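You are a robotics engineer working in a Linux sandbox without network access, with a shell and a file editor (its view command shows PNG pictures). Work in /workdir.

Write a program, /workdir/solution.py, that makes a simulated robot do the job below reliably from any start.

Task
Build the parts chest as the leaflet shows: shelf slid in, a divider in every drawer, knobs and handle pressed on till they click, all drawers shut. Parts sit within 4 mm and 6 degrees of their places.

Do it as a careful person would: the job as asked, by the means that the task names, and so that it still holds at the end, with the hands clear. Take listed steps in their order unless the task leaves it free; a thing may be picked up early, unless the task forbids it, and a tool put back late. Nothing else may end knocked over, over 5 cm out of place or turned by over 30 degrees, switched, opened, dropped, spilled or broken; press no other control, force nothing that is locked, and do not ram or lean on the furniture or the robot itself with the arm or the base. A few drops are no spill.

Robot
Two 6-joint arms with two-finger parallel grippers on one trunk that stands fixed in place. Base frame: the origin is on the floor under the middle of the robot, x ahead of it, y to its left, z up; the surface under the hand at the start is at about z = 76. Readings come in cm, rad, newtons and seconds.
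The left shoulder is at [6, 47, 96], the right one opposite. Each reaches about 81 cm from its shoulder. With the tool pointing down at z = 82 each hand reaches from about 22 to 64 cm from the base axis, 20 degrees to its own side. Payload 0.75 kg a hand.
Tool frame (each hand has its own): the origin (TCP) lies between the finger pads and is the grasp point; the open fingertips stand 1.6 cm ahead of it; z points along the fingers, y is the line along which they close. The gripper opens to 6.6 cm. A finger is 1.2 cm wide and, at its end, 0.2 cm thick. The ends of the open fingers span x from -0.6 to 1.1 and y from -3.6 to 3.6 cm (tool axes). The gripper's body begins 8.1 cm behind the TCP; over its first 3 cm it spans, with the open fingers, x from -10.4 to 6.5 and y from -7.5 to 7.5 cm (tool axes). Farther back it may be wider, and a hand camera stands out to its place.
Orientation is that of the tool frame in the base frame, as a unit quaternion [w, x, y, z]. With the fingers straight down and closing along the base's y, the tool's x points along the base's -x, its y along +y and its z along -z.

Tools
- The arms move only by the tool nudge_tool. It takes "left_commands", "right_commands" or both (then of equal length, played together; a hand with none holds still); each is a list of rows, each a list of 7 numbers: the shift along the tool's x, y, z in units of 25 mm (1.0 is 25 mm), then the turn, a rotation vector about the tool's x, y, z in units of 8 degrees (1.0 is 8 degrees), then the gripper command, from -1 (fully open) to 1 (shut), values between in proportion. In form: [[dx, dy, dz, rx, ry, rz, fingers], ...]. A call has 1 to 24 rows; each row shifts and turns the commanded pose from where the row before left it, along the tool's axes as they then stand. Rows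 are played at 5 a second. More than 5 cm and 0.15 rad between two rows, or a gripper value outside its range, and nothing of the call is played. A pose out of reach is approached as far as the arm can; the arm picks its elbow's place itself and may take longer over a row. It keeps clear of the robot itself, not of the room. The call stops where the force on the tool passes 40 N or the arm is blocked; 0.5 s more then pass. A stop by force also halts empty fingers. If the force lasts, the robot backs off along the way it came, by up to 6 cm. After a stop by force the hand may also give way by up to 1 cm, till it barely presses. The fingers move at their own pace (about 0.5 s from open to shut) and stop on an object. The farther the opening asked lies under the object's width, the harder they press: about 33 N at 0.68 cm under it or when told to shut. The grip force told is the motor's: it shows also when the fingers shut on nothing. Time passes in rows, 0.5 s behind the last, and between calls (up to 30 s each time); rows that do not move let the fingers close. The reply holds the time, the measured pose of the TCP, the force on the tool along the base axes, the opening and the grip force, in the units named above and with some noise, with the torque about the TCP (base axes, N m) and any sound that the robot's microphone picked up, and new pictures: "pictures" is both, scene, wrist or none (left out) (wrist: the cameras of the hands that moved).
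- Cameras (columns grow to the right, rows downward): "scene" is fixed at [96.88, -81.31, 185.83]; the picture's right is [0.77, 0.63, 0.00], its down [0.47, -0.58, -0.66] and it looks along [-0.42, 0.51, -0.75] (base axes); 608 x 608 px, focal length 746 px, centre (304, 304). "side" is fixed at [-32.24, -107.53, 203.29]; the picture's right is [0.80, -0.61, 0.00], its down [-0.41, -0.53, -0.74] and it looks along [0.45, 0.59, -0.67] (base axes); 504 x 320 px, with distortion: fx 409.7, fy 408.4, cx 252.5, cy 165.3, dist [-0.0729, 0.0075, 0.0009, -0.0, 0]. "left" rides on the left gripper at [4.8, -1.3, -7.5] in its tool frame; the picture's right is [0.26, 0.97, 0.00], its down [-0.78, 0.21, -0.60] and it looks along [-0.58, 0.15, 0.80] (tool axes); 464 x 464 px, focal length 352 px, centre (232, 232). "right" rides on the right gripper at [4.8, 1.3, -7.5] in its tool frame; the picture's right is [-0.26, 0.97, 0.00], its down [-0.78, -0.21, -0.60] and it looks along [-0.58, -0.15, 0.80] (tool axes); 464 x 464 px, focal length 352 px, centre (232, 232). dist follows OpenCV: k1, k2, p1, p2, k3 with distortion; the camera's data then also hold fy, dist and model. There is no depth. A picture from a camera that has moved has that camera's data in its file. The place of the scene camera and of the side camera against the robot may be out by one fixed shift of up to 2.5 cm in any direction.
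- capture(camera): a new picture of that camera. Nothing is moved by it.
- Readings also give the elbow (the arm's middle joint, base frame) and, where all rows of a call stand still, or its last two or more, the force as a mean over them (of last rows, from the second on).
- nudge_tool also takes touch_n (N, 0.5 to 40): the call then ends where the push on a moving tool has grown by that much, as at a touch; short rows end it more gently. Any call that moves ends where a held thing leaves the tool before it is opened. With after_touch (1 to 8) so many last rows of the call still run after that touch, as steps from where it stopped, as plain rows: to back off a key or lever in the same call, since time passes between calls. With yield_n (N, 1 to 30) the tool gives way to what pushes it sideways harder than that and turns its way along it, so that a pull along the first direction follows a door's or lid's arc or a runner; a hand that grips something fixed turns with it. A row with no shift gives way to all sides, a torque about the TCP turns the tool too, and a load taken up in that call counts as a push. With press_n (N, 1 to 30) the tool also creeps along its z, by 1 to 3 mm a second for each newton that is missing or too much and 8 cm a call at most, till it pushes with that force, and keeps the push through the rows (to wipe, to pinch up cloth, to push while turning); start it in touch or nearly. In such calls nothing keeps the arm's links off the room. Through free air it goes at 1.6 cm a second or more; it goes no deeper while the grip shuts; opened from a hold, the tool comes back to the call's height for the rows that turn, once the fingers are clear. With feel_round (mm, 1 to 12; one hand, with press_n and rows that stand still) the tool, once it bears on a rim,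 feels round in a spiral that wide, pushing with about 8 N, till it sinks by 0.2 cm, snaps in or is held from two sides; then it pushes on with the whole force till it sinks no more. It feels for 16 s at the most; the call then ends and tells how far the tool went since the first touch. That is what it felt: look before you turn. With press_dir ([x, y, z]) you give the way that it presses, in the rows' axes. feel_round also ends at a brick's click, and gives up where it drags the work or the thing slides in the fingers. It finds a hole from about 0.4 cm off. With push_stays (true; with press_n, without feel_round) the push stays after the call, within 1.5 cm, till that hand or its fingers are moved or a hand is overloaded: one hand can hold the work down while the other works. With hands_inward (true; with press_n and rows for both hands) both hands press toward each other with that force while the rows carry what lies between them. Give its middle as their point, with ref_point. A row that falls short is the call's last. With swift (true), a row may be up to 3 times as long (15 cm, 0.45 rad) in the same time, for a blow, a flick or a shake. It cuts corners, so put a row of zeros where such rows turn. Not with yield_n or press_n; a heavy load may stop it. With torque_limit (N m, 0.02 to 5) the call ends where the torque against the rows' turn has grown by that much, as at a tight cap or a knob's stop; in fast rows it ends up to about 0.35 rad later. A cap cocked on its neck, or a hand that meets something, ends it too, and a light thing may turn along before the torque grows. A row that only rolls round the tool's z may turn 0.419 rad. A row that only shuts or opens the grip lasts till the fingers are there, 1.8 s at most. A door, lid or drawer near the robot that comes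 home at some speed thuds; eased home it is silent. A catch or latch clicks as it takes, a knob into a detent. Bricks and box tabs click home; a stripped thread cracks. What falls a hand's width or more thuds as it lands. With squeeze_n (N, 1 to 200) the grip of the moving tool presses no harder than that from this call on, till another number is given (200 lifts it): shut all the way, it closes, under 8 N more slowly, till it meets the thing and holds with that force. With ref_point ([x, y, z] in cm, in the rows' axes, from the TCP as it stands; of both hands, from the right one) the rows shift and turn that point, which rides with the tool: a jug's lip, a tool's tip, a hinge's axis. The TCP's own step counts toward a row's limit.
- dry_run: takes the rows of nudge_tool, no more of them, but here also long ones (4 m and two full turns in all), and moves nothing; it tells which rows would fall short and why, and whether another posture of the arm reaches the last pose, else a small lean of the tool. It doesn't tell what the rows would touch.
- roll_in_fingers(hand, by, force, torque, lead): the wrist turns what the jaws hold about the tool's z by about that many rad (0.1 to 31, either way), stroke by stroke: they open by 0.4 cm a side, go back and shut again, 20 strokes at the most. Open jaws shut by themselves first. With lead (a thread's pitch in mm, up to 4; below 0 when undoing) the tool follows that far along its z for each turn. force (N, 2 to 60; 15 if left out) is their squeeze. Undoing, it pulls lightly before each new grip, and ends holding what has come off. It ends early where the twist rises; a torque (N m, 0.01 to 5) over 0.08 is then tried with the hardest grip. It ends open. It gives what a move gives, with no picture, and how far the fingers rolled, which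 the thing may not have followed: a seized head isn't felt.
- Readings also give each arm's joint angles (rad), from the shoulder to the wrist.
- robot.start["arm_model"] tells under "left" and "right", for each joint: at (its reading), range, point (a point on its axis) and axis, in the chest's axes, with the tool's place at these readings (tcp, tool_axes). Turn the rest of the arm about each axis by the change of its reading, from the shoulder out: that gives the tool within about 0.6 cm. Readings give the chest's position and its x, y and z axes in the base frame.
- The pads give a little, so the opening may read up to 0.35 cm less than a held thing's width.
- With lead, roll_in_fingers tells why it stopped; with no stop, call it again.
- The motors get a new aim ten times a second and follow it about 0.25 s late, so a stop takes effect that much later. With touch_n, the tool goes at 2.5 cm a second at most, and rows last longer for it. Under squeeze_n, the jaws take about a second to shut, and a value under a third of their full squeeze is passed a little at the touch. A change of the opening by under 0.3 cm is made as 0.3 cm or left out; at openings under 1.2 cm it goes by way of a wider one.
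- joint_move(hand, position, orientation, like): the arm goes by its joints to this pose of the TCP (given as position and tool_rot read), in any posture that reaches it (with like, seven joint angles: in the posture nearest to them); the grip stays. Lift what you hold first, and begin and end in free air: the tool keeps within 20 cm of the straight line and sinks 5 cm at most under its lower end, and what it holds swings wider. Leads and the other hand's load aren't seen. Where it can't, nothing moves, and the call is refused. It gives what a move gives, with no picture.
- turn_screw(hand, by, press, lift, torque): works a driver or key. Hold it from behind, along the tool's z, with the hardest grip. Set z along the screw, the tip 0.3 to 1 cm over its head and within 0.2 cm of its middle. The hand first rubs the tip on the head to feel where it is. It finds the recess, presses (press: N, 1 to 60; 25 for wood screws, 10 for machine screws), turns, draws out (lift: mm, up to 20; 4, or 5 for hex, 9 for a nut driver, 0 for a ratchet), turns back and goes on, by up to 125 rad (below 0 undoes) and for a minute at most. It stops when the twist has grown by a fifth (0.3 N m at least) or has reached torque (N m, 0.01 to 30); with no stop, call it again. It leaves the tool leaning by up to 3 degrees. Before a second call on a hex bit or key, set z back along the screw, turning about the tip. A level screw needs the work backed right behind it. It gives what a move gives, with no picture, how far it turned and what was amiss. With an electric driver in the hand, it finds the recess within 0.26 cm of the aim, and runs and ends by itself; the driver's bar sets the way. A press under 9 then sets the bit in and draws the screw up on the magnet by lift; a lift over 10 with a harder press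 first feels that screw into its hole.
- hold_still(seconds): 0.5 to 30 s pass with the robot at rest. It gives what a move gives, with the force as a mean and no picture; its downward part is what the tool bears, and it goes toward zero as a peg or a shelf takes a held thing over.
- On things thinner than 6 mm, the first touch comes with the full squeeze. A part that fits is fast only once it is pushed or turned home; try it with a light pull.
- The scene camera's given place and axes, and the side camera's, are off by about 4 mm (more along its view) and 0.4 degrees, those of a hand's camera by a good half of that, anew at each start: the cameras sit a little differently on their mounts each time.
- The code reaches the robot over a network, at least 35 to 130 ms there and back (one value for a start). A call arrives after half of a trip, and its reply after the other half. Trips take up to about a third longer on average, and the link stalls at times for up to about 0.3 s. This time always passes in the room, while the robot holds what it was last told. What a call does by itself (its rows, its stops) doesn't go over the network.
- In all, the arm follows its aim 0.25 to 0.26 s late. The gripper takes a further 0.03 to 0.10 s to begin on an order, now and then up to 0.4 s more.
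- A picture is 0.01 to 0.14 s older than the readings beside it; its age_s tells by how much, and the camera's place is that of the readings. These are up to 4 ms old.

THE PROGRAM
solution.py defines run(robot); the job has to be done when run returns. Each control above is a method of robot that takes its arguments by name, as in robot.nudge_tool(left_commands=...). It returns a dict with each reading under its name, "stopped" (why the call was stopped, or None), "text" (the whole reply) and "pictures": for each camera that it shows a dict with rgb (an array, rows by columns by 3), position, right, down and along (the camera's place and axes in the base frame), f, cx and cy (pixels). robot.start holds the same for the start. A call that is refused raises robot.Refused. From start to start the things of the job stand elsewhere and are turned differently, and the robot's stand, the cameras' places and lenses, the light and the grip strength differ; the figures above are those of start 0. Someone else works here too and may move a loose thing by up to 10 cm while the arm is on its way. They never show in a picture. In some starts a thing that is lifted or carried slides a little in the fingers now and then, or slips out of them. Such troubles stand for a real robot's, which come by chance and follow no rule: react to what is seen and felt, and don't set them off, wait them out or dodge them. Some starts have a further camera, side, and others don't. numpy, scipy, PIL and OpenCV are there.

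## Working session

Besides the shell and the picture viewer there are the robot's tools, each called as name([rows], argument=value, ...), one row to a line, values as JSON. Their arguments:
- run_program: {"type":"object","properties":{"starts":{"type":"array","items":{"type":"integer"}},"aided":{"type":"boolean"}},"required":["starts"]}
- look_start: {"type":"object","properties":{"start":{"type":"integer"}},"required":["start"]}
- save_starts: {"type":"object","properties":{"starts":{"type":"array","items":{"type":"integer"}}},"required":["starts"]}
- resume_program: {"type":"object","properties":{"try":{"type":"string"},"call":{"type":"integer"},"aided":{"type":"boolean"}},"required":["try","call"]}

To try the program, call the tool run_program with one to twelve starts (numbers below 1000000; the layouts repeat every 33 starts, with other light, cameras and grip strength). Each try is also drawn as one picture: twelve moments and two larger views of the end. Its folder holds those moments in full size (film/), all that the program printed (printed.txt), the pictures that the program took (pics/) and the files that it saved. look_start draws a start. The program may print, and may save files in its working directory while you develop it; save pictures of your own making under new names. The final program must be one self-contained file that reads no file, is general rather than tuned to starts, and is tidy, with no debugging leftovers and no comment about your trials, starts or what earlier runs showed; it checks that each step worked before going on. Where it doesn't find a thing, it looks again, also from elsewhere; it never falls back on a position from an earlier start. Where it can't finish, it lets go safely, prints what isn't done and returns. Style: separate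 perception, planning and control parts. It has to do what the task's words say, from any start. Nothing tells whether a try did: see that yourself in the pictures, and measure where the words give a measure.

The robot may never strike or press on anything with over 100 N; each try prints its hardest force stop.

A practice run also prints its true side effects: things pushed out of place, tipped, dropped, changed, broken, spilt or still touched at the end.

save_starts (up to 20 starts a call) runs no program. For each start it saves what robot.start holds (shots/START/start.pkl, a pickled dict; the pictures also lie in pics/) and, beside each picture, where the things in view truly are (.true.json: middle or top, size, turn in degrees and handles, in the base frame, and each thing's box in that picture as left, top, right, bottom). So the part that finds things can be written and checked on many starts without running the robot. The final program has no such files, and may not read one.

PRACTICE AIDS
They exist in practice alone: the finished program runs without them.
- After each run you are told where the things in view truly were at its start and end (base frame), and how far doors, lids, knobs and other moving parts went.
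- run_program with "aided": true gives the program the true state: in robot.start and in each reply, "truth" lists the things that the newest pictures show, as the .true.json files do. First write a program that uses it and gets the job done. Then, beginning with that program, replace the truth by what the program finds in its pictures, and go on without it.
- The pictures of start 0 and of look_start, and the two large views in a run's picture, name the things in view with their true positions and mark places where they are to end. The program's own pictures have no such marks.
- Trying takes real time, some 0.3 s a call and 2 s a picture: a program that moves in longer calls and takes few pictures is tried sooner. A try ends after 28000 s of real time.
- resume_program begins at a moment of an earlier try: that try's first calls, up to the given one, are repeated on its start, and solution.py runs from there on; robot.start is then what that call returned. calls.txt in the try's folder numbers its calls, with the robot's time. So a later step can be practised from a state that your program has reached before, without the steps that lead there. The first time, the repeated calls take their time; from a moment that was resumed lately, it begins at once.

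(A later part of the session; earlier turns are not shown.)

```bash
cd /workdir/dev; cat src/52*; cat src/55*
```

```text
# ---------------------------------------------------------------------------
# Planning: the ways to hold each part
# ---------------------------------------------------------------------------


class Grip:
    """The tool's pose in a part's frame, given by the fingertips' place and angles in degrees.

    The hand may lean at the approach; the part then rights itself in the fingers.
    They close to the width, or to at most the slack more.
    """

    def __init__(self, tips, yaw, pitch, width, opening, cost=0.0, lean=0.0, slack=0.0, resting=np.eye(4)):
        self.pose, self.approach = (inverse(resting) @ pose(tips, tool_axes(yaw * DEG, pitch * DEG, angle * DEG))
                                    @ pose(-FINGERTIP) for angle in (0, lean))
        self.tips, self.yaw, self.pitch, self.lean = np.array(tips, float), yaw, pitch, lean
        self.width, self.slack, self.opening, self.cost = width, slack, opening, cost

    def price(self, arm):
        return self.cost + 1.5 * arm.setbacks[self]


def lowest_tips(pitch, gap):
    """The height of the fingertips' middle when their lower corner is a gap above a surface."""
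    return gap + 0.5 * abs(math.sin(pitch * DEG))


CASE_GRIPS = [Grip((0, y, CASE_TOP + lowest_tips(pitch, 0.05)), yaw, pitch, 1.4, 3.2,
                   pitch / 25 + abs(math.cos(yaw * DEG)))
              for y in (-SOCKET_Y, SOCKET_Y) for yaw in np.add.outer((0, 180), (0, 45, 67.5, 90, 112.5, 135)).flat
              for pitch in (0, 20, 35)]

SHELF_GRIPS = [Grip((x * math.cos(yaw * DEG), y, SHELF_PLATE + lowest_tips(pitch, 0.15 + abs(lean) / 60)), yaw, pitch,
                    0.12, 2.0, abs(lean) / 2.5 + abs(x) / 5 + 2 * (pitch > 45), lean, abs(lean) / 35)
               for y in (-RIB_Y, RIB_Y) for yaw in (0, 180) for lean in (0, -8, 8, -16, 16, -24, 24, -31, 31)
               for x, pitch in ((0, 0), (0, 20), (0, 40), (-2.7, 25), (-2.7, 40), (-2.7, 50))
               if abs(lean) < 20 or pitch < 30]

DIVIDER_GRIPS = [Grip((0, 0, DIVIDER_TOP - 1.1), yaw, pitch, 0.16, 1.8, pitch / 20)
                 for yaw in (90, -90) for pitch in (0, 15, 30)]

DRAWER_GRIPS = [Grip((x * math.cos(yaw * DEG), 0, z), yaw, pitch, 5.1, 6.2, abs(x) / 5 + (z > 2) * 2 + (pitch < 0))
                for yaw in (0, 180) for z in (1.4, 2.4)
                for x, pitch in ((2.3, -20), (2.3, 0), (0, 0), (0.5, 20), (1, 40), (-2.6, 25), (-2.6, 42))]

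SPARE_GRIPS = [Grip((x * math.cos(yaw * DEG), 0, 1.4), yaw, pitch, 5.1, 6.2, 3)
               for yaw in (0, 180) for x, pitch in ((-2.6, 13), (-1.2, 22), (0.5, 30), (2, 35))]

# To slide a drawer in, the camera has to look toward the case
SLIDING_GRIPS = [grip for grip in DRAWER_GRIPS if grip.yaw == 0]

WALL_GRIPS = [Grip((x, math.sin(yaw * DEG), DRAWER_TOP - 1.1), yaw, pitch, 0.12, 2.0, 7)
              for x in (-4.1, 4.1) for yaw in (-90, 90) for pitch in (0, 25, 45)]
TUMBLED_GRIPS = [Grip(Z * (outline.high[2] - 1.8), yaw, pitch, 2 * outline.high[1], 2 * outline.high[1] + 1.1, 2,
                      resting=frame) for frame, outline in TUMBLES for yaw in (0, 180) for pitch in (0, 20)]


def knob_grip(yaw, pitch, opening, cost, gap=0.2, slack=0.0):
    middle = -X * (1.1 - 0.65 * abs(math.sin(yaw * DEG)))
    ahead = 0.4 * math.sin(pitch * DEG) * rot_z(yaw * DEG)[:, 0]
    tips = middle + ahead + Z * (lowest_tips(pitch, gap) - KNOB_RADIUS)
    return Grip(tips, yaw, pitch, KNOB_RADIUS * 2, opening, cost, slack=slack)


KNOB_GRIPS = [knob_grip(yaw, pitch, opening, (pitch < 0) + (opening < 3))
              for yaw in (0, 180) for pitch in (-20, 0, 22, 40) for opening in (3.2, 2.4)]
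ROUGH_KNOB_GRIPS = ([knob_grip(yaw, pitch, 3.4, 3 + pitch / 20 + 2 * (yaw % 90 == 60), slack=0.9)
                     for yaw in range(0, 360, 30) if yaw % 180 for pitch in (0, 25, 40, 49)]
                    + [knob_grip(yaw, 49, 3.2, 3) for yaw in (0, 180)]
                    + [knob_grip(yaw, pitch, 1.9, 6, gap=0.5) for yaw in (0, 180) for pitch in (0, 20)])

LEG_GRIPS = [Grip((BAR_Z - 0.95 + 0.35 * math.sin(pitch * DEG), y, lowest_tips(pitch, 0.05)), yaw,
                  pitch * math.cos(yaw * DEG), 0.95, 2.0, (25 - pitch) / 10, resting=HANDLE_LYING)
             for y in (-SOCKET_Y, SOCKET_Y) for yaw in (0, 180) for pitch in (15, 25)]
LYING_GRIPS = ([Grip((0, y, lowest_tips(pitch, 0.05)), yaw, pitch, 0.93, 2.4, abs(y) / 2 + pitch / 20,
                     resting=HANDLE_LYING)
                for y in (-1.8, 0, 1.8) for yaw in (-90, 90) for pitch in (0, 20, 40)]
               + [Grip((BAR_Z - 0.95 + 0.35 * math.sin(pitch * DEG) * math.cos(yaw * DEG), y, lowest_tips(pitch, 0.05)),
                       yaw, pitch, 0.95, 2.0, 2 + pitch / 20, slack=0.2, resting=HANDLE_LYING)
                  for y in (-SOCKET_Y, SOCKET_Y) for yaw in (0, 180) for pitch in (0, 20, 40)])
BAR_GRIPS = [Grip((0, 0, BAR_Z - 0.9), yaw, pitch, 0.93, 2.6, abs(pitch) / 20)
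             for yaw in (-90, 90) for pitch in (-15, 0, 15, 30)]

GRIPS = {CASE: CASE_GRIPS, SHELF: SHELF_GRIPS, DIVIDER: DIVIDER_GRIPS, DRAWER: DRAWER_GRIPS + SPARE_GRIPS,
         KNOB: KNOB_GRIPS + ROUGH_KNOB_GRIPS, HANDLE: LEG_GRIPS + LYING_GRIPS + BAR_GRIPS}
STANCES = {KNOB: [pose(Z * KNOB_RADIUS)], HANDLE: [HANDLE_LYING, HANDLE_STANDING]}

# Where the shut fingertips bear on a part to push it home
PUSHES = {SHELF: [Grip((-4.7, y, -0.4), 0, pitch, 0, 0, abs(pitch - 36) / 10)
                  for y in (-RIB_Y, RIB_Y) for pitch in (36, 45)],
          DRAWER: [Grip((-DRAWER_END - KNOB_LENGTH - 0.4, 0, 1.5), 0, pitch, 0, 0, abs(pitch - 36) / 10)
                   for pitch in (36, 45)],
          DIVIDER: [Grip(Z * DIVIDER_TOP, yaw, pitch, 0, 0, pitch / 10) for yaw in (0, 180) for pitch in (0, 15)],
          HANDLE: [Grip(Z * BAR_Z - WIRE_RADIUS * tool_axes(yaw * DEG, pitch * DEG)[:, 2], yaw, pitch, 0, 0,
                        abs(pitch) / 8 + abs(lean) / 15, lean)
                   for yaw in (0, 180) for pitch in (-10, 0, 10, 20) for lean in (0, -20, 20, -35, 35)]}


def grips_for(thing):
    """A drawer can also be taken by an end wall that has no knob."""
    walls = [grip for grip in WALL_GRIPS if thing.shape is DRAWER and (grip.tips[0] > 0 or not thing.parts(KNOB))]
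    return GRIPS[thing.shape] + walls + TUMBLED_GRIPS * thing.askew
# ---------------------------------------------------------------------------
# Planning: routes by which parts get from grip to grip
# ---------------------------------------------------------------------------

HOVER = 3.5
MOVE_PRICE = 8.0


class NoWay(Failure):
    """Planning finds no way."""


def movable(thing):
    return thing.shape in PARTS and thing.shape is not DIVIDER and not thing.parts(DRAWER)


def hovering(tools, height=HOVER, up=Z):
    """The poses from which the hand goes down to these."""
    return shifted(tools, height * (0.5 * up - 0.5 * tools[..., :3, 2]))


def clearing_height(thing, grip):
    """The height of hovering at which the fingertips are just above the thing that they are to take."""
    return 3.8 if thing.shape is DRAWER and grip.width > 1 else 1.9


def pose_costs(arm, relief, tools, opening):
    """What it costs a hand to come down to each pose."""
    costs = arm.strain(tools)
    reached = np.flatnonzero(costs < np.inf)
    above = hovering(tools[reached])
    costs[reached] = np.maximum(costs[reached], arm.strain(above)) + relief.crowding(tools[reached], opening)
    costs[reached[~relief.clears_hand(above, opening, 0.4)]] = np.inf
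    return costs


def putting_costs(arm, relief, tools, opening):
    """A thing is not put where a hand could only just take it again, and rather where it can come straight down."""
    costs = pose_costs(arm, relief, tools, opening)
    good = np.flatnonzero(costs < 7)
    costs[costs >= 7] = np.inf
    costs[good] += np.minimum(arm.strain(shifted(tools[good], 7 * Z)) / 4, 3)
    return costs


def grip_costs(arm, relief, frames, grips):
    """A table of costs, with a row for each frame of the part and a column for each grip."""
    return np.stack([pose_costs(arm, relief, frames @ grip.approach, grip.opening) + grip.price(arm)
                     for grip in grips], 1)


def way_costs(ways, relief, frames):
    """For each frame of a part, the costs of the ways (arm, grip, cost of going on) to take it."""
    return np.stack([pose_costs(arm, relief, frames @ grip.approach, grip.opening) + grip.price(arm) + onward
                     for arm, grip, onward in ways], 1)


def readiness(ways, relief, frames):
    return way_costs(ways, relief, frames).min(1)


def away_from(places, reach):
    def worth(relief, frames):
        gaps = np.min([np.linalg.norm(frames[:, :2, 3] - place[:2, 3], axis=1) for place in places], axis=0)
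        return np.where(gaps > reach, 0.0, np.inf)
    return worth


def before_case(case, points):
    """Which points lie in the space before the case's front, where parts are slid in."""
    local = apply(inverse(case), points)
    return (local[..., 0] < 0) & (local[..., 0] > -21) & (np.abs(local[..., 1]) < 12.5)


def stances(thing):
    """The ways in which a thing can rest, the one nearest to its present attitude first."""
    tumbled = [frame for frame, _ in TUMBLES if thing.askew and frame[2, :3] @ thing.frame[2, :3] > 0.9]
    return sorted(STANCES.get(thing.shape, [np.eye(4)]) + tumbled, key=lambda frame: -frame[2, :3] @ thing.frame[2, :3])


def free_spots(world, relief, thing, postures, step=2.0):
    """Frames at which a thing can rest in some stances on the bare bench; tight, far or hindering ones cost more."""
    places = np.stack(np.meshgrid(np.arange(world.edge + 3, 68, step), np.arange(-62, 62, step)), -1).reshape(-1, 2)
    places = np.c_[places, np.zeros(len(places))]
    places = places[relief.under(places, 1.0) == 0]
    frames = np.vstack([shifted(np.tile(flat_pose(0, 0, yaw * DEG) @ stance, (len(places), 1, 1)), places)
                        for stance in postures for yaw in range(0, 360, 15 if thing.shape is CASE else 30)])
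    points = apply_each(frames, thing.underside)
    free = (points[..., 0].min(1) > world.edge + 1.0) & (relief.under(points, 0.8).max(1) == 0)
    frames, points = frames[free], points[free]
    costs = (2.5 * (relief.under(points, 2.0).max(1) > 0) + 1.0 * (points[..., 0].min(1) < world.edge + 3)
             + np.linalg.norm(frames[:, :3, 3] - thing.frame[:3, 3], axis=1) * (1 + 2 * len(world.shunned)) / 12)
    for frame in world.shunned:
        costs += 2 * MOVE_PRICE * (np.linalg.norm(frames[:, :2, 3] - frame[:2, 3], axis=1) < 5)
    for case in world.all(CASE):
        if case is not thing:
            costs += 4.0 * before_case(case.frame, points).any(1)
    return frames, costs


def fragility(worth, relief, frames):
    """How much dearer it is to go on from each frame of finite worth if the thing comes to stand a little off it."""
    costs = []
    for x, y, yaw in ((0, 0, 0), (1, 1, 1), (1, -1, -1), (-1, 1, -1), (-1, -1, 1)):
        off = shifted(frames, (0.3 * x, 0.3 * y, 0))
        off[:, :3, :3] = rot_z(1.5 * yaw * DEG) @ frames[:, :3, :3]
        costs.append(worth(relief, off))
    return np.max(costs, axis=0) - costs[0]


def case_touches(cases, points, margins):
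    """Which frames of the case come within their margins of some of the points."""
    local = (points - cases[:, None, :3, 3]) @ cases[:, :3, :3]
    return np.all(np.abs(local) < CASE.high + np.reshape(margins, (-1, 1)), axis=2).any(1)


def passed_over(case, spots, things):
    """Which of the things the case would pass over on its straight way to a spot: a row for each spot."""
    twists = [difference(case.frame, spot) for spot in spots]
    frames = np.array([nudged(case.frame, share * twist) for twist in twists for share in np.arange(1, 12) / 12])
    return np.stack([case_touches(frames, apply(thing.frame, thing.underside), 0.9).reshape(len(spots), -1).any(1)
                     for thing in things], 1)


def crossing_costs(case, spots, things):
    """The case has little to hold it by, so it is kept low: parts are cleared from its way, and the rest shunned."""
    passed = passed_over(case, spots, things)
    fixed = passed[:, [not movable(thing) for thing in things]].sum(1)
    return np.where(fixed < 2, MOVE_PRICE * (passed.sum(1) + 1.5 * fixed), np.inf)


def wrist_turns(arm, start, ends):
    """A cost for each of the ends at which the hand only gets from a start by turning the long way round."""
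    return 2 * MOVE_PRICE * ramp(np.nan_to_num(np.abs(arm.solve(ends)[:, 5] - arm.solve(start)[5])), 2.8, 4.5)


def plan_move(arms, world, thing, worth):
    """The first move (arm, grip, spot) of the cheapest route to a good place, or None to leave the thing be.

    worth gives the cost of going on from each of an array of frames, among the things of a relief.
    """
    relief = Relief(world, thing)
    unlucky = MOVE_PRICE * max(0, thing.setbacks - 2)
    staying = worth(relief, thing.frame[None])[0] + unlucky
    if staying < MOVE_PRICE:
        return None
    holds = [(arm, grip) for arm in arms for grip in grips_for(thing)]
    taking = np.array([grip_costs(arm, relief, thing.frame[None], [grip])[0, 0] for arm, grip in holds])
    spots, spot_costs = free_spots(world, relief, thing, stances(thing)[:1 + thing.askew])
    near = np.linalg.norm(spots[:, :2, 3] - thing.frame[:2, 3], axis=1) < 4
    to_go = direct = worth(relief, spots) + spot_costs + MOVE_PRICE + unlucky * near

    def costs_at(chosen, wanted):
        table = np.full((len(spots), len(holds)), np.inf)
        for index in np.flatnonzero(wanted):
            arm, grip = holds[index]
            table[chosen, index] = putting_costs(arm, relief, spots[chosen] @ grip.pose, grip.opening) + grip.price(arm)
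        return table

    totals = taking + costs_at(to_go < np.inf, taking < np.inf) + to_go[:, None]
    if min(staying, np.min(totals, initial=np.inf)) > 2.5 * MOVE_PRICE and taking.min() < np.inf:
        costs = costs_at(slice(None), (taking < np.inf) | [grip.cost < 3 or thing.askew for _, grip in holds])
        for _ in range(3):
            onward = np.min(costs + to_go[:, None], axis=0, initial=np.inf)
            to_go = np.minimum(to_go, np.min(costs + onward, axis=1) + spot_costs + MOVE_PRICE)
        totals = taking + costs + to_go[:, None]
    least = np.min(totals, axis=1, initial=np.inf)
    if np.any(least < staying):
        final = to_go[least.argmin()] == direct[least.argmin()]
        rivals = np.flatnonzero((to_go == direct) & (least < staying) if final else least < least.min() + MOVE_PRICE)
        rivals = rivals[np.argsort(least[rivals])[:400 if thing.shape is CASE else 150]]
        spots, totals = spots[rivals], totals[rivals]
        if final:
            most = np.inf if thing.shape is CASE else 3 * MOVE_PRICE
            totals += np.minimum(fragility(worth, relief, spots), most)[:, None]
        if thing.shape is CASE:
            totals += crossing_costs(thing, spots, relief.things)[:, None]
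            totals += np.stack([wrist_turns(arm, thing.frame @ grip.pose, spots @ grip.pose) for arm, grip in holds], 1)
        spot, hold = np.unravel_index(totals.argmin(), totals.shape)
        log("plan", thing.shape.name, round(staying, 1), round(least.min(), 1), round(totals.min(), 1), final, len(rivals))
        if totals[spot, hold] < staying:
            return (*holds[hold], spots[spot])
    if staying == np.inf:
        raise NoWay(f"no way to bring the {thing.shape.name} where it is needed")
    return None


def taking_cost(arms, world, thing):
    relief = Relief(world, thing)
    return min(grip_costs(arm, relief, thing.frame[None], grips_for(thing)).min() for arm in arms)


def reaching_points(arms, relief, thing, most=12):
    """For each of the best ways to take a thing, the points that the hand fills as it comes down, and their radii."""
    ways = [(arm, grip, 0.0) for arm in arms for grip in grips_for(thing)]
    costs = way_costs(ways, relief, thing.frame[None])[0]
    tools = [(thing.frame @ ways[index][1].approach, ways[index][1].opening)
             for index in np.argsort(costs) if costs[index] < np.inf]
    return [body_balls(None, tool, opening) for tool, opening in tools[:most] + tools[most::4]]


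def in_the_way(cases, reaches, margin):
    """Which frames of the case leave none of these ways to take a thing."""
    blocked = np.ones(len(cases), bool)
    for centres, radii in reaches:
        blocked[blocked] = case_touches(cases[blocked], centres, margin + radii)
    return blocked


def plan_room(arms, world, thing, others, plan):
    """One of some others that hinders a plan for a thing, and the worth of the places that it might go to.

    They are thought away, first singly and then more and more, until the plan works; those that
    are hemmed in themselves come late, and the case last.
    """
    cases = [other for other in others if other.shape is CASE]
    others = sorted(set(others) - set(cases), key=lambda other: distance(other.frame, thing.frame))
    handy = [other for other in others if taking_cost(arms, world, other) < np.inf]
    others = handy + [other for other in others if other not in handy]
    heaps = [others[:count + 1] for count in range(len(others))]
    trial = copy.copy(world)
    for gone in [[other] for other in handy] + heaps + [heap + [case] for case in cases for heap in ([], others)]:
        trial.things = [kept for kept in world.things if kept not in gone]
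        with contextlib.suppress(NoWay):
            move, other = plan(trial), gone[-1]
            reaches = reaching_points(arms, Relief(trial, thing), thing) if other.shape is CASE else []
            if reaches and in_the_way(other.frame[None], reaches, 0.7)[0]:
                return other, lambda relief, frames: np.where(in_the_way(frames, reaches, 2.0), np.inf, 0.0)
            places = [thing.frame, other.frame] + ([move[2]] if move else [])
            return other, away_from(places, 5 + thing.radius + other.radius)
    raise NoWay(f"no way to bring the {thing.shape.name} where it is needed")


def plan_clearing(arms, world, case, spot):
    """A part that lies in the case's way to a spot and can be moved, and the worth of places for it; or None."""
    parts = [thing for thing in world.things if movable(thing) and thing is not case]
    for part in itertools.compress(parts, passed_over(case, [spot], parts)[0] if parts else ()):
        worth = away_from(np.linspace(case.frame, spot, 5), 1.5 + case.radius + part.radius)
        with contextlib.suppress(NoWay):
            if plan_move(arms, world, part, worth):
                return part, worth
    return None


def setting_down(frames, hold, opening):
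    """Tool poses at which a held thing rests at these frames, or as near as the bench lets the fingers go."""
    tools = frames @ inverse(hold)
    lowest = apply_each(tools, finger_points(round(opening, 1)))[..., 2].min(1)
    return shifted(tools, np.maximum(TABLE_Z + 0.03 - lowest, 0)[:, None] * Z)


def plan_put(arm, world, thing, hold, opening, worth):
    """The best spot at which a hand can put down what it holds."""
    relief = Relief(world, thing)
    spots, costs = free_spots(world, relief, thing, stances(thing))
    putting = pose_costs(arm, relief, setting_down(spots, hold, opening), opening)
    costs += putting + 3 * MOVE_PRICE * (putting > 7) + MOVE_PRICE * thing.askew * (spots[:, 2, 2] < UPRIGHT)
    good = np.flatnonzero(costs < np.inf)
    if not len(good):
        raise NoWay(f"no room to put down the {thing.shape.name}")
    if worth:
        costs[good] += np.minimum(worth(relief, spots[good]), 3 * MOVE_PRICE)
    return spots[costs.argmin()]
```

```bash
cd /workdir/dev; cat src/56*; cat src/60*
```

```text
# ---------------------------------------------------------------------------
# Planning: the hands' paths. A path is three lists of legs of tool poses: rising, crossing and landing.
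# ---------------------------------------------------------------------------

HAND_MARGINS, LOAD_MARGINS = (1.4, 0.6), (2.0, 1.4, 0.6)
CARRY_HEIGHTS = np.array([2.0, 3.2, 4.4, 5.5, 7.0, 9.0, 11.0, 13.0, 16.0, 20.0])
# The margins that a level carry may keep from things, each with its cost in centimetres of height
CARRY_MARGINS = {1.8: 0.0, 1.1: 2.2, 0.6: 6.0}
# The things that are carried level, and by how much each may come to hang lower
DROOPS = {CASE: 2.4, SHELF: 0.9, DRAWER: 0.9}


def straight(start, end, step=3.5):
    whole = difference(start, end)
    count = int(max(np.linalg.norm(whole[:3]) / step, np.linalg.norm(whole[3:]) / 0.13)) + 1
    return np.array([nudged(start, whole * (index + 1) / count) for index in range(count)])


def sweeps(arm, start, end):
    """Ways between two poses that turn about the vertical, the short and the long way round."""
    turn = end[:3, :3] @ start[:3, :3].T
    short = flat_state(pose(axes=turn))[2]
    tilt = rotation_vector(rot_z(-short) @ turn)
    for angle in (short, short - math.copysign(2 * math.pi, short)):
        count = int(max(distance(start, end) / 3.5, (abs(angle) + np.linalg.norm(tilt)) / 0.13)) + 1
        tools = [pose(start[:3, 3] + share * (end - start)[:3, 3],
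                      rot_z(share * angle) @ rotation(share * tilt) @ start[:3, :3])
                 for share in np.arange(1, count) / count]
        yield np.array([arm.within_reach(tool, 59.8) for tool in tools] + [end])


def swing(arm, start, end):
    """The way between two poses on which all joints turn evenly."""
    first, last = arm.solve(start), arm.solve(end)
    if np.isnan([first, last]).any():
        return end[None]
    count = int(np.sum(np.abs(last - first) * (14, 14, 10, 5, 7, 5))) + 1
    return np.array([arm.forward(first + (last - first) * (index + 1) / count) for index in range(count)])


def halved(start, tools):
    """The poses of a way from a start together with those halfway between them."""
    return np.vstack([tools, (np.vstack([start[None], tools[:-1]]) + tools) / 2])


def body_balls(arm, tool, opening):
    """Centres and radii of balls that cover a hand and, if its arm is given, the forearm."""
    fingers = finger_points(round(opening, 1))
    centres = [apply(tool, BALLS), apply(tool, fingers)]
    radii = [np.full(len(BALLS), BALL_RADIUS), np.zeros(len(fingers))]
    if arm is not None:
        elbow, wrist = arm.chain(arm.solve(tool))[2][2:4]
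        centres.append(np.linspace(wrist, elbow, 8))
        radii.append(np.full(8, 4.5))
    return np.vstack(centres), np.concatenate(radii)


def gap_between(first, second):
    (centres_a, radii_a), (centres_b, radii_b) = first, second
    return float(np.nanmin(np.linalg.norm(centres_a[:, None] - centres_b, axis=2) - radii_a[:, None] - radii_b))


def open_paths(arm, relief, start, goal, openings, thing, hold):
    """Paths that rise, cross straight over the things between and land; the roomy and short ones come first."""
    load = thing and apply(hold, thing.underside)
    log("OPEN PATH", thing.shape.name) if thing and thing.shape in (CASE, SHELF, DRAWER) else None
    brink = min(relief.edge + 3, start[0, 3], goal[0, 3]) - 1 if thing else 0

    def clear(tools, margin, widths=openings):
        free = np.all([relief.clears_hand(tools, width, margin, margin) for width in widths], axis=0)
        if thing:
            free &= relief.clears(tools, load, margin, min(margin, 0.3 + margin / 3))
            free &= tools[:, 0, 3] > brink * (margin > 1)
        return free

    def stops(end, margin, width):
        """The end and the poses above it that are in free air and in a clear line with it."""
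        inward, middle = (unit((aim - end[:3, 3]) * (1, 1, 0)) for aim in (arm.shoulder, 30 * X))
        poses = [arm.within_reach(shifted(end, Z * rise + back)) for rise in (1.5, 3, 5, 8, 12, 17, 24)
                 for back in (0, 5 * inward, 13 * inward, 7 * middle)]
        lines = [straight(end, stop, 1.0) for stop in itertools.compress(poses, clear(np.array(poses), margin))]
        return ([end] * bool(clear(end[None], margin)[0])
                + [line[-1] for line in lines if arm.glides(line) and clear(line[1:], 0.0, [width]).all()])

    def length(pair):
        corners = (start, *pair, goal)
        aslant = sum(np.linalg.norm((stop - end)[:2, 3]) for stop, end in zip(pair, (start, goal)))
        return aslant + sum(1.5 * math.sqrt(gone) + gone for gone in map(distance, corners, corners[1:]))

    for margin in LOAD_MARGINS if thing else HAND_MARGINS:
        pairs = itertools.product(stops(start, margin, openings[0]), stops(goal, margin, openings[-1]))
        for up, over in sorted(pairs, key=length):
            swings = [] if thing and thing.shape is DRAWER else [swing(arm, up, over)]
            for middle in itertools.chain(sweeps(arm, up, over), swings):
                if clear(halved(up, middle), margin).all() and arm.glides(np.vstack([up[None], middle])):
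                    yield ([straight(start, up)] * (up is not start), [middle],
                           [straight(over, goal)] * (over is not goal))


def lattice_route(joints, tight, source, target):
    """The best chain of cells through a lattice of joint angles that are NaN where it is barred; or None."""
    cells = np.arange(joints[..., 0].size).reshape(joints.shape[:3])
    links = []
    for step in list(itertools.product((-1, 0, 1), repeat=3))[:13]:
        near = np.abs(joints - np.roll(joints, step, (0, 1, 2))).max(-1) < 0.5
        lengths = np.where(tight | np.roll(tight, step, (0, 1, 2)), 1 + np.dot(step, step), np.linalg.norm(step))
        links.append((lengths[near], cells[near], np.roll(cells, step, (0, 1, 2))[near]))
    lengths, firsts, seconds = map(np.concatenate, zip(*links))
    graph = sparse.csr_matrix((lengths, (firsts, seconds)), (cells.size, cells.size))
    onward = csgraph.dijkstra(graph, directed=False, indices=cells[target], return_predecessors=True)[1]
    chain = [cells[source]]
    while onward[chain[-1]] >= 0:
        chain.append(onward[chain[-1]])
    return chain if chain[-1] == cells[target] else None


class Carry:
    """Paths on which a thing is held level and as low as can be, going round things rather than over them.

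    A state is the thing's x, y and yaw.
    """

    def __init__(self, arm, relief, opening, thing, hold):
        self.arm, self.relief, self.opening, self.thing, self.grasp = arm, relief, opening, thing, inverse(hold)

    def needed(self, states, margin):
        """The height that keeps a margin from the things in each state."""
        frames, droop = flat_poses(states.reshape(-1, 3)), DROOPS[self.thing.shape]
        heights = np.maximum(self.relief.rise(frames, self.thing.underside, margin, floor=0.8, droop=droop),
                             self.relief.hand_rise(frames @ self.grasp, self.opening, margin, 0.6))
        return heights.reshape(states.shape[:-1])

    def raised(self, states, height):
        """The tool's poses at a height, or as high as the arm gets, and their heights."""
        tools = flat_poses(states) @ self.grasp
        heights = np.minimum(height, self.arm.headroom(tools))
        return shifted(tools, heights[..., None] * Z), heights

    def lattice(self, first, last):
        """A lattice of states, well on the bench, and the cells in it that stand for two states."""
        brink = self.relief.edge + self.thing.shape.high[:2].min() + 1.5
        low, high = np.minimum(first, last) - (2, 16, 0), np.maximum(first, last) + (2, 16, 0)
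        axes = (np.arange(min(brink - 2, low[0]), max(68, high[0] + 2), 2.0), np.arange(low[1], high[1], 2.0),
                np.arange(-180, 180, 15) * DEG)
        states = np.stack(np.meshgrid(*axes, indexing="ij"), -1)
        ends = [tuple(np.abs(axis - value).argmin() for axis, value in zip(axes, end)) for end in (first, last)]
        states[ends[0]], states[ends[1]] = first, last
        near_ends = np.min([np.linalg.norm(states[..., :2] - end[:2], axis=-1) for end in (first, last)], axis=0) < 4.5
        allowed = (states[..., 0] > brink - 0.1) | near_ends
        allowed[0] = allowed[:, 0] = False
        return states, allowed, *ends

    def profile(self, route, margin, ends):
        """Heights along a route that only rise and then only fall, from and to at least those of its ends."""
        needs = np.pad(self.needed(route, margin), 1)
        needs = np.max([needs[:-2], needs[1:-1], needs[2:]], axis=0)
        levels = CARRY_HEIGHTS[np.searchsorted(CARRY_HEIGHTS[:-1], needs)]
        levels[[0, -1]] = np.maximum(levels[[0, -1]], ends)
        return np.minimum(np.maximum.accumulate(levels), np.maximum.accumulate(levels[::-1])[::-1])

    def legs(self, route, margin):
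        """A route of states and heights in as few straight legs as stay clear, or None if it cuts a corner."""
        legs = []
        while len(route) > 1:
            for skip, room in [(skip, margin) for skip in range(len(route) - 1, 0, -1)] + [(1, margin * 0.6)]:
                change = route[skip] - route[0]
                count = int(max(np.linalg.norm(change[[0, 1, 3]]) / 3.2, abs(change[2]) / 0.13)) + 1
                line = np.linspace(route[0], route[skip], 2 * count + 1)
                tools, heights = self.raised(line[:, :3], line[:, 3])
                if np.all(self.needed(line[:, :3], room) <= heights) and self.arm.glides(tools[::2]):
                    break
            else:
                return None
            legs.append(tools[2::2])
            route = route[skip:]
        return legs

    def paths(self, start, goal):
        frames = [tool @ inverse(self.grasp) for tool in (start, goal)]
        ends = np.array([flat_state(frame) for frame in frames])
        states, allowed, source, target = self.lattice(*ends)
        needs = functools.lru_cache(lambda margin: self.needed(states, margin))
        weight = 4 if self.thing.shape is CASE else 1
        for margin, height in sorted(itertools.product(CARRY_MARGINS, CARRY_HEIGHTS),
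                                     key=lambda pair: CARRY_MARGINS[pair[0]] + weight * pair[1]):
            if np.any(self.needed(ends, margin) > self.raised(ends, height)[1]):
                continue
            tools, heights = self.raised(states, height)
            joints = self.arm.solve(tools)
            strained = (self.arm.room(joints) < 0.03) | (joints[..., 4] < 0.12)
            joints[~allowed | (needs(margin) > heights) | strained] = np.nan
            chain = lattice_route(joints, needs(max(CARRY_MARGINS)) > heights, source, target)
            if chain:
                route = np.vstack([ends[0], states.reshape(-1, 3)[chain[1:-1]], ends[1]])
                route[:, 2] = np.unwrap(route[:, 2])
                levels = self.profile(route, margin, [frame[2, 3] - TABLE_Z for frame in frames])
                up, over = self.raised(ends, levels[[0, -1]])[0]
                path = [straight(start, up)], self.legs(np.c_[route, levels], margin), [straight(over, goal)]
                if path[1] and self.arm.glides(np.vstack(sum(path, []))):
                    yield path


def plan_path(arm, relief, other, start, goal, openings, thing=None, hold=None):
    """A path from start to goal that keeps off the balls of the other arm.

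    The fingers go from the first opening to the second on the crossing. hold is the frame of the thing in the hand.
    """
    def gap(tools):
        return min(gap_between(body_balls(arm, tool, max(openings)), other) for tool in tools)

    paths = open_paths(arm, relief, start, goal, openings, thing, hold)
    if thing and thing.shape in DROOPS and min((tool @ hold)[2, 2] for tool in (start, goal)) > 0.8:
        paths = itertools.chain(Carry(arm, relief, openings[0], thing, hold).paths(start, goal), paths)
    least_gap = min(3.0, gap([start, goal]) - 0.5)
    for path in paths:
        if gap(np.vstack(sum(path, []))) > least_gap:
            return path
    raise NoWay(f"no clear path for the {arm.side} hand")
# ---------------------------------------------------------------------------
# Control: one hand, steered in its true pose against friction and sag
# ---------------------------------------------------------------------------

FRICTION_LAG = np.array([0.0045, 0.011, 0.0035, 0.004, 0.002, 0.004])
MOVE_COST = np.array([4.0, 10.0, 4.0, 4.0, 3.0, 2.0])
STIFFNESS = np.array([85.0, 180.0, 250.0, 45.0, 90.0, 20.0]) * 100
MAX_ROWS = 24


class Hand:
    """Keeps track of where a hand is and where its motors aim, and moves it.

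    held is the thing in it, hold that thing's frame in the tool's and origin the pose at which it was lifted.
    refuge is a pose in free air to which the hand can go straight back.
    """

    def __init__(self, rig, side, start):
        self.rig, self.side = rig, side
        self.arm = Arm(side, start)
        self.read(start)
        self.aim = self.motors.copy()
        self.sag, self.push, self.lead = np.zeros((3, 6))
        self.set_opening(self.opening)
        self.held = self.hold = self.grip = self.origin = self.refuge = None

    def read(self, reply):
        self.motors = self.arm.motor_angles(reply)
        self.opening = reply[self.side + "_opening"]

    @property
    def q(self):
        return self.motors + self.arm.offsets

    @property
    def tool(self):
        return self.arm.forward(self.q)

    @property
    def body(self):
        return body_balls(self.arm, self.tool, self.opening)

    def feels_thing(self):
        return max(0.03, self.grip.width - 0.45) < self.opening < self.grip.width + self.grip.slack + 0.25

    def joints_for(self, tools):
        q = self.arm.solve(np.array(tools))
        if np.any(self.arm.room(q) < -0.03):
            raise Failure(f"the {self.side} hand cannot reach {np.round(tools[-1][:3, 3], 1)}")
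        return q

    def rows_through(self, aims):
        """Rows that take the motors' aim through these joint angles."""
        rows, last = [], self.arm.forward(self.aim)
        for aim in aims:
            goal = self.arm.forward(aim)
            whole = difference(last, goal)
            parts = int(max(np.linalg.norm(whole[:3]) / 4.9, np.linalg.norm(whole[3:]) / 0.147)) + 1
            for _ in range(parts):
                step = np.r_[last[:3, :3].T @ whole[:3] / 2.5, last[:3, :3].T @ whole[3:] / (8 * DEG)]
                rows.append([*map(float, step / parts), self.fingers])
                last = nudged(last, whole / parts)
            self.aim = aim
        return rows

    def aims_along(self, path):
        """Motor aims for a path of true joint angles: each leads its joint by what friction holds back."""
        aims, last = [], self.q
        lead = np.clip(self.aim + self.sag - self.push - self.motors, -FRICTION_LAG, FRICTION_LAG)
        for q in path:
            moving = np.abs(q - last) > 0.0007
            lead = np.where(moving, FRICTION_LAG * np.sign(q - last), 0.6 * lead)
            aims.append(q - self.arm.offsets - self.sag + self.push + lead)
            last = np.where(moving, q, last)
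        self.lead = lead
        return aims

    def learn_sag(self, share):
        """Joints that were led to their place show by their miss how far they hang."""
        led = np.abs(self.lead) >= FRICTION_LAG
        self.sag += np.where(led, share, 0.0) * (self.motors - self.aim + self.lead - self.sag)

    def rows_along(self, legs):
        """Rows along legs of true tool poses, with a pause after each."""
        aims = iter(self.aims_along(self.joints_for(np.vstack(legs))))
        return [row for leg in legs for row in self.rows_through([next(aims) for _ in leg]) + self.still(1)]

    def follow(self, legs, **options):
        return self.rig.follow({self: legs}, **options)

    def move(self, goal, step=2.0, **options):
        return self.follow([straight(self.tool, goal, step)], **options)

    def bear(self, goals, step):
        """Moves through poses at which the hand may be held up, so that its misses tell nothing of its sag."""
        legs = [straight(start, end, step) for start, end in zip([self.tool, *goals], goals)]
        self.rig.run({self: self.rows_along(legs)})

    def still(self, count):
        return [[0.0] * 6 + [self.fingers]] * count

    def correction(self, goal, within, point, loose, turn):
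        """The cheapest change of the joints that takes a point of the tool to its place; None if it is there.

        Along the direction loose the point may be farther off.
        """
        scale = np.diag([0, 0, 0, 1 / turn, 1 / turn, 1 / turn])
        scale[:3, :3] = (np.eye(3) - 0.7 * np.outer(loose, loose)) / within
        here = self.tool @ pose(point)
        miss = scale @ difference(here, goal @ pose(point))
        if np.linalg.norm(miss[:3]) < 1 and np.linalg.norm(miss[3:]) < 1:
            return None
        slopes = scale @ self.arm.jacobian(self.q, here[:3, 3])
        return np.linalg.solve(slopes.T @ slopes + np.diag((6 * MOVE_COST) ** 2), slopes.T @ miss)

    def steer(self, goal, within, tries, step=2.0, point=FINGERTIP, loose=0 * Z, turn=1.0 * DEG):
        """Moves to a pose and corrects until a point of the tool is that near its place."""
        if distance(self.tool, goal) > 0.5:
            self.move(goal, step)
        for _ in range(tries):
            change = self.correction(goal, within, point, loose, turn)
            if change is None:
                return
            self.rig.run({self: self.rows_through(self.aims_along([self.q + change]))})
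            self.learn_sag(0.5)

    def rows_to_push(self, force, point):
        """Rows that offset the motors' aim so that the tool exerts a force at a point."""
        push = self.arm.jacobian(self.q, point)[:3].T @ force / STIFFNESS
        aims = [self.aim + (push - self.push) * share for share in (1 / 3, 2 / 3, 1)]
        self.push = push
        return self.rows_through(aims)

    def rows_to_twist(self, turn, point):
        """Rows that turn the tool to and fro about a point."""
        change = np.linalg.solve(self.arm.jacobian(self.q, point), np.r_[0, 0, 0, turn])
        return self.rows_through([self.aim + change * share for share in (0.5, 1, 0, -1, 0, 1, 0, -1, -0.5, 0)])

    def feel_round(self, way):
        """Presses lightly one way and circles until what the hand holds sinks in."""
        direction = [*map(float, way @ self.tool[:3, :3])]
        self.rig.play({self: self.still(2)}, press_n=9, feel_round=4, press_dir=direction)
        log("FEEL", extras(self.rig.robot.last))
        self.aim = self.motors.copy()

    def set_opening(self, width):
        self.fingers = float(np.clip(1 - 2 * width / FULL_OPENING, -1, 1))

    def open_to(self, width, **options):
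        self.set_opening(width)
        return self.rig.play({self: self.still(1)}, **options)

    def release(self):
        opening = max(self.grip.opening, self.opening + 0.7)
        self.held = self.hold = self.grip = None
        self.open_to(opening)

    def look(self):
        return self.rig.look(self)[0]

    def move_and_look(self, goal, step=2.0):
        return self.rig.views(self.move(goal, step, rest=1, pictures="wrist"))[0]


class Rig:
    """The robot with both its hands, and the count of the clicks that it has heard."""

    def __init__(self, robot):
        self.robot, self.clicks = robot, 0
        self.hands = {side: Hand(self, side, robot.start) for side in SIDES}

    def play(self, rows, pictures="none", **options):
        """Plays rows of one or both hands, in as many calls as that takes, until one is stopped."""
        count = max(map(len, rows.values()))
        rows = {hand: own + hand.still(count - len(own)) for hand, own in rows.items()}
        for first in range(0, count, MAX_ROWS):
            commands = {hand.side + "_commands": own[first:first + MAX_ROWS] for hand, own in rows.items()}
            last = first + MAX_ROWS >= count
            try:
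                reply = self.robot.nudge_tool(**commands, pictures=pictures if last else "none", **options)
            except self.robot.Refused as refusal:
                reply = dict(self.robot.hold_still(seconds=0.5), stopped=f"refused: {refusal}")
            self.clicks += "snap" in reply["text"]
            for hand in self.hands.values():
                hand.read(reply)
            if reply["stopped"] or "out of reach" in reply["text"]:
                for hand in rows:
                    hand.aim, hand.push = hand.motors.copy(), np.zeros(6)
                reply["stopped"] = reply["stopped"] or "out of reach"
                break
        return reply

    def run(self, rows, **options):
        """Plays rows that nothing should stop."""
        reply = self.play(rows, **options)
        if reply["stopped"]:
            raise Failure(reply["stopped"])
        return reply

    def follow(self, paths, rest=0, **options):
        """Moves one or both hands along legs of tool poses."""
        reply = self.run({hand: hand.rows_along(legs) + hand.still(rest) for hand, legs in paths.items()}, **options)
        for hand in paths:
            hand.learn_sag(0.7)
        return reply

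    def views(self, reply):
        return [View(reply["pictures"][side], hand.arm, hand.motors, hand.opening)
                for side, hand in self.hands.items() if side in reply["pictures"]]

    def look(self, *hands):
        return self.views(self.run({hand: hand.still(1) for hand in hands}, pictures="wrist"))
```

```bash
cd /workdir/dev; cat devtail.py; echo ------; cat e11.py; echo ------; cat t_de.py; cat src/10*
```

```text
import pickle, time
np.set_printoptions(precision=2, suppress=True, linewidth=200)
CALLS = []; RIG = []
class Spy:
    """logs all calls (without pixels, which the run folder keeps)"""
    def __init__(s, robot): s.r = robot; s.start = robot.start; s.Refused = robot.Refused; s.last = robot.start
    def __getattr__(s, name):
        f = getattr(s.r, name)
        def call(**kw):
            rep = f(**kw); s.last = rep
            CALLS.append((name, kw, {k: v for k, v in rep.items() if k != 'pictures'}))
            return rep
        return call
LOGF = open('log.txt', 'w', buffering=1)
T0 = time.time()
def log(*a):
    if a[0] in ('=====', 'FAILURE'): a += (f'cpu{time.process_time():.0f} w{time.time() - T0:.0f}',)
    if a[0] == 'TAKE' and RIG: print(f'[{len(CALLS)}]', 'sag', *[(h.sag * 1000).round().astype(int) for h in RIG[0].hands.values()], file=LOGF)
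    print(f'[{len(CALLS)}]', *a, file=LOGF)
_pp = plan_path
def plan_path(arm, relief, other, start, goal, openings, thing=None, hold=None):
    opening = max(openings); load = thing and apply(hold, thing.underside)
    try: return _pp(arm, relief, other, start, goal, openings, thing, hold)
    except NoWay:
        def info(T):
            c = [m for m in (1.4, .6, 0, -.5) if relief.clears_hand(T[None], opening, max(m, 0), m)[0] and (load is None or relief.clears(T[None], load, max(m, 0), floor=min(m, .8))[0])]
            return f'p{T[:3,3].round(0)} z{T[:3,2].round(1)} q{arm.solve(T).round(1)} clear{c[:1]} gap{gap_between(body_balls(arm,T,opening),other):.0f}'
        log('NOPATH', arm.side, load is not None, info(start)); log('NOPATH', info(goal))
        raise
SAVED = {}; BIN = open('shots.bin', 'wb')
def keep(tag, views):
    for v in (views if isinstance(views, list) else [views]):
        if not hasattr(v, 'at'):
            b = cv2.imencode('.png', v.rgb)[1].tobytes(); v.at = (BIN.tell(), len(b)); BIN.write(b); BIN.flush()
        SAVED.setdefault(tag, []).append(dict(at=v.at, side=v.arm.side if v.arm else None, motors=v.motors, opening=v.opening, camera=v.camera, f=v.focal, call=len(CALLS)))
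FITS = []
def shot(tag, view, placed=()):
    keep(tag, view); FITS.append((tag, len(SAVED[tag]) - 1, [(s.name, f.copy()) for s, f in placed]))
def desc(F): return np.r_[F[:3, 3], yaw_of(F) / DEG, np.degrees(np.arccos(np.clip(F[2, 2], -1, 1)))]
def dd(A, B):
    d = difference(np.eye(4), inverse(A) @ B); return np.r_[d[:3], d[3:] / DEG].round(2)
def dump(rig):
    pickle.dump(dict(calls=CALLS, saved=SAVED, cal={s: h.arm.calibration for s, h in rig.hands.items()}, white={s: h.arm.bench_colour for s, h in rig.hands.items()}, fits=FITS), open('dump.pkl', 'wb'))
def truth(rig, name):
    return [t for t in rig.robot.last.get('truth', []) if name in t['name']]
def where():
    import traceback,sys
    return '>'.join(f.name for f in traceback.extract_tb(sys.exc_info()[2])[1:])
def run(robot):
    rig = Rig(Spy(robot)); RIG.append(rig)
    try: experiment(rig)
    except Exception:
        import traceback; log(traceback.format_exc()); print(traceback.format_exc().splitlines()[-1][-150:])
    finally: dump(rig)
def usecal(rig, name):
    for s, c in pickle.load(open('/workdir/dev/' + name, 'rb')).items(): rig.hands[s].arm.set_calibration(c)
def st(h, tag=''):
    log(tag, h.side, 'p', h.tool[:3, 3], 'aim', h.arm.forward(h.aim + h.arm.offsets + h.sag)[:3, 3], 'F', h.force, 'open', h.opening, h.squeeze, h.rig.robot.last['stopped'], *[f'{k}={v}' for k, v in h.rig.robot.last.items() if 'allow' not in k and not k.startswith('left j') and k.split('_')[0] not in ('left', 'right', 'clock', 'text', 'pictures', 'stopped', 'chest position', 'chest axes', 'truth')])
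NAMES = {'case': 'case', 'shelf': 'ribbed shelf', 'drawer': 'steel drawer', 'divider': 'drawer divider', 'knob': 'red knob', 'handle': 'handle'}
def last_truth():
    for n, kw, r in CALLS[::-1]:
        if r.get('truth'): return r['truth']
    return []
def true_of(shape, frame):
    c = apply(frame, shape.middle); T = last_truth(); T = T['things'] if isinstance(T, dict) else T
    T = [t for t in T if NAMES[shape.name] in t['name'] and 'strip' not in t['name']]
    return min(T, key=lambda t: np.linalg.norm(t['centre'] - c)) if T else None
def true_offset(w, shape, target, seat, frame=None):
    """true centre of the part from its seated centre, in the target's axes"""
    a, b = true_of(shape, target.frame @ seat if frame is None else frame), true_of(target.shape, target.frame)
    if not a or not b: return None
    R = target.frame[:3, :3]
    if R[2, 2] > 0.999:
        yaw = (b['yaw'] + 90) * DEG; yaw += math.pi * (abs(wrap(yaw - yaw_of(target.frame))) > 1.6)
        if abs(wrap(yaw - yaw_of(target.frame))) < 0.1: R = rot_z(yaw)
    return (R.T @ (np.array(a['centre']) - b['centre']) + target.shape.middle - apply(seat, shape.middle)).round(2)
def report(d, views):
    est = apply(inverse(d.anchor) @ d.part.frame, d.part.shape.middle) - apply(d.seat, d.part.shape.middle)
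    tr = true_offset(None, d.part.shape, d.target, d.seat, d.part.frame)
    log('SIGHT', d.part.shape.name, 'lead', d.offset(), 'rot', dd(d.anchor @ d.seat, d.part.frame)[3:], 'ERR', None if tr is None else (est - tr).round(2))
    for v in views:
        own = v.arm is d.hand.arm; T = d.anchor if own else d.target.frame
        shot('o' if own else 'w', v, d.target.placed(T) + d.part.placed(T @ inverse(d.anchor) @ d.part.frame))
def extras(r):
    return [l[:200] for l in r['text'].splitlines() if not l.startswith(('left_', 'right_', 'chest', 'clock', 'stops so', 'left joints', 'right joints', 'truth'))]
def yaw_of(frame): return math.atan2(frame[1, 0], frame[0, 0])
def wrap(angle): return (angle + math.pi) % (2 * math.pi) - math.pi
------
def experiment(rig):
    b = Builder(rig)
    try: b.build(); b.let_go()
    finally:
        pickle.dump([(s.name, F) for s, F in b.world.placed()], open('end.pkl', 'wb'))
        n = open('log.txt').read().count('FAILURE')
        print(len(CALLS), 'calls', n, 'failures; left', len(b.undone()))
------
from lib import *
import re
num=lambda s:[float(x) for x in re.findall(r'-?\d+\.?\d*(?:e-?\d+)?',s)]
rows=[]
for d in sorted(sum([glob.glob(f'/workdir/runs/{r}_start*') for r in sys.argv[1:]],[])):
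    L=open(d+'/log.txt').read().splitlines(); S=[]; bay=0; att=0; out=[]; pitch=0; cur=''; cases=[]
    for l in L:
        if 'TAKE drawer' in l: pitch=num(l.split(']')[2])[1]; att=0
        if 'measure case' in l and bay: cases.append(num(l.split('measure case')[1])[:4])
        if 'SIGHT drawer' in l: S.append(num(l.split('lead')[1]))
        if 'ENTERED' in l and S and ('of 1.1' in l or 'of 0.85' in l):
            v=num(l.split('ENTERED')[1]); ok=v[0]>.5*v[1] and np.hypot(v[2],v[3])<.5
            pre=S[-2]; post=S[-1]
            rows.append((bay,att,ok,pitch,pre[7] if len(pre)>8 else np.nan,pre[8] if len(pre)>8 else np.nan,v[0],post[5],v[2],v[3])); att+=1
            cur+='+' if ok else '-'
        if 'SLID' in l and S: bay+=1; cur+=' '
    print(d[-12:],cur, np.round(np.array(cases[-1])-cases[0],1)[[0,1,3]] if cases else '', np.round(cases[0],0)[[0,1,3]] if cases else '')
R=np.array(rows,float)
for b in range(6):
    r=R[(R[:,0]==b)&(R[:,1]==0)]
    if len(r): print('bay',b,'n',len(r),'ok',r[:,2].mean().round(2),'ERRy ok %.2f±%.2f'%(np.nanmean(r[r[:,2]>0,4]),np.nanstd(r[r[:,2]>0,4])),'fails (erry,errz,depth,yaw)',*[x[4:8].round(2).tolist() for x in r[r[:,2]==0]])
# ---------------------------------------------------------------------------
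# Geometry: poses are 4 x 4 matrices, lengths are in cm, angles in rad
# ---------------------------------------------------------------------------

X, Y, Z = np.eye(3)
DEG = math.pi / 180
TABLE_Z = 76.0


def rotation(vector):
    return cv2.Rodrigues(np.asarray(vector, float))[0]


def rotation_vector(matrix):
    axis = 0.5 * np.array([matrix[2, 1] - matrix[1, 2], matrix[0, 2] - matrix[2, 0],
                           matrix[1, 0] - matrix[0, 1]])
    sine, cosine = np.linalg.norm(axis), 0.5 * (np.trace(matrix) - 1)
    if cosine < -0.99:
        return cv2.Rodrigues(np.ascontiguousarray(matrix))[0].ravel()
    return axis * (math.atan2(sine, cosine) / sine if sine > 1e-9 else 1.0)


def quaternion_matrix(q):
    w, x, y, z = np.asarray(q, float) / np.linalg.norm(q)
    return np.array([[1 - 2 * (y * y + z * z), 2 * (x * y - w * z), 2 * (x * z + w * y)],
                     [2 * (x * y + w * z), 1 - 2 * (x * x + z * z), 2 * (y * z - w * x)],
                     [2 * (x * z - w * y), 2 * (y * z + w * x), 1 - 2 * (x * x + y * y)]])


def rot_x(angle):
    c, s = math.cos(angle), math.sin(angle)
    return np.array([[1.0, 0, 0], [0, c, -s], [0, s, c]])


def rot_y(angle):
    c, s = math.cos(angle), math.sin(angle)
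    return np.array([[c, 0, s], [0, 1.0, 0], [-s, 0, c]])


def rot_z(angle):
    c, s = math.cos(angle), math.sin(angle)
    return np.array([[c, -s, 0], [s, c, 0], [0, 0, 1.0]])


def pose(position=(0, 0, 0), axes=None):
    result = np.eye(4)
    result[:3, 3] = position
    if axes is not None:
        result[:3, :3] = axes
    return result


def flat_pose(x, y, yaw, z=TABLE_Z):
    return pose((x, y, z), rot_z(yaw))


def flat_poses(states):
    """Frames on the bench for an array of (x, y, yaw)."""
    x, y, yaw = np.moveaxis(states, -1, 0)
    frames = np.tile(pose(Z * TABLE_Z), (*x.shape, 1, 1))
    frames[..., 0, 0] = frames[..., 1, 1] = np.cos(yaw)
    frames[..., 1, 0], frames[..., 0, 1] = np.sin(yaw), -np.sin(yaw)
    frames[..., 0, 3], frames[..., 1, 3] = x, y
    return frames


def flat_state(frames):
    yaws = np.arctan2(frames[..., 1, 0] - frames[..., 0, 1], frames[..., 0, 0] + frames[..., 1, 1])
    return np.stack([frames[..., 0, 3], frames[..., 1, 3], yaws], -1)


def inverse(frame):
    return pose(-frame[:3, :3].T @ frame[:3, 3], frame[:3, :3].T)


def apply(frame, points):
    return np.asarray(points, float) @ frame[:3, :3].T + frame[:3, 3]


def apply_each(frames, points):
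    """The points as each of many frames places them."""
    return (frames[:, :3, :3] @ points.T + frames[:, :3, 3:]).transpose(0, 2, 1)


def shifted(frames, offset):
    result = np.array(frames)
    result[..., :3, 3] += offset
    return result


def turned(frame, angle=math.pi):
    return frame @ pose(axes=rot_z(angle))


def distance(first, second):
    return float(np.linalg.norm(first[:3, 3] - second[:3, 3]))


def nudged(frame, twist):
    """The frame shifted and turned about its own origin, both along the outer axes."""
    return pose(frame[:3, 3] + twist[:3], rotation(twist[3:]) @ frame[:3, :3])


def difference(start, end):
    """The twist for which nudged(start, twist) is end."""
    return np.r_[end[:3, 3] - start[:3, 3], rotation_vector(end[:3, :3] @ start[:3, :3].T)]


def along_bench(start, end):
    """The start moved to the end as far as sliding and turning on a level does that."""
    return nudged(start, difference(start, end) * (1, 1, 0, 0, 0, 1))


def ramp(values, start, end):
    return np.clip((values - start) / (end - start), 0, 1)


def unit(vector):
    return np.asarray(vector, float) / np.linalg.norm(vector)


def cross(a, b):
    return np.stack([a[..., 1] * b[..., 2] - a[..., 2] * b[..., 1],
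                     a[..., 2] * b[..., 0] - a[..., 0] * b[..., 2],
                     a[..., 0] * b[..., 1] - a[..., 1] * b[..., 0]], -1)


def tool_axes(yaw=0.0, pitch=0.0, lean=0.0):
    """Fingers down, the camera looking toward yaw; pitch swings them that way, lean to its left."""
    return rot_z(yaw) @ rot_x(lean) @ rot_y(-pitch) @ np.diag([-1.0, 1.0, -1.0])
```

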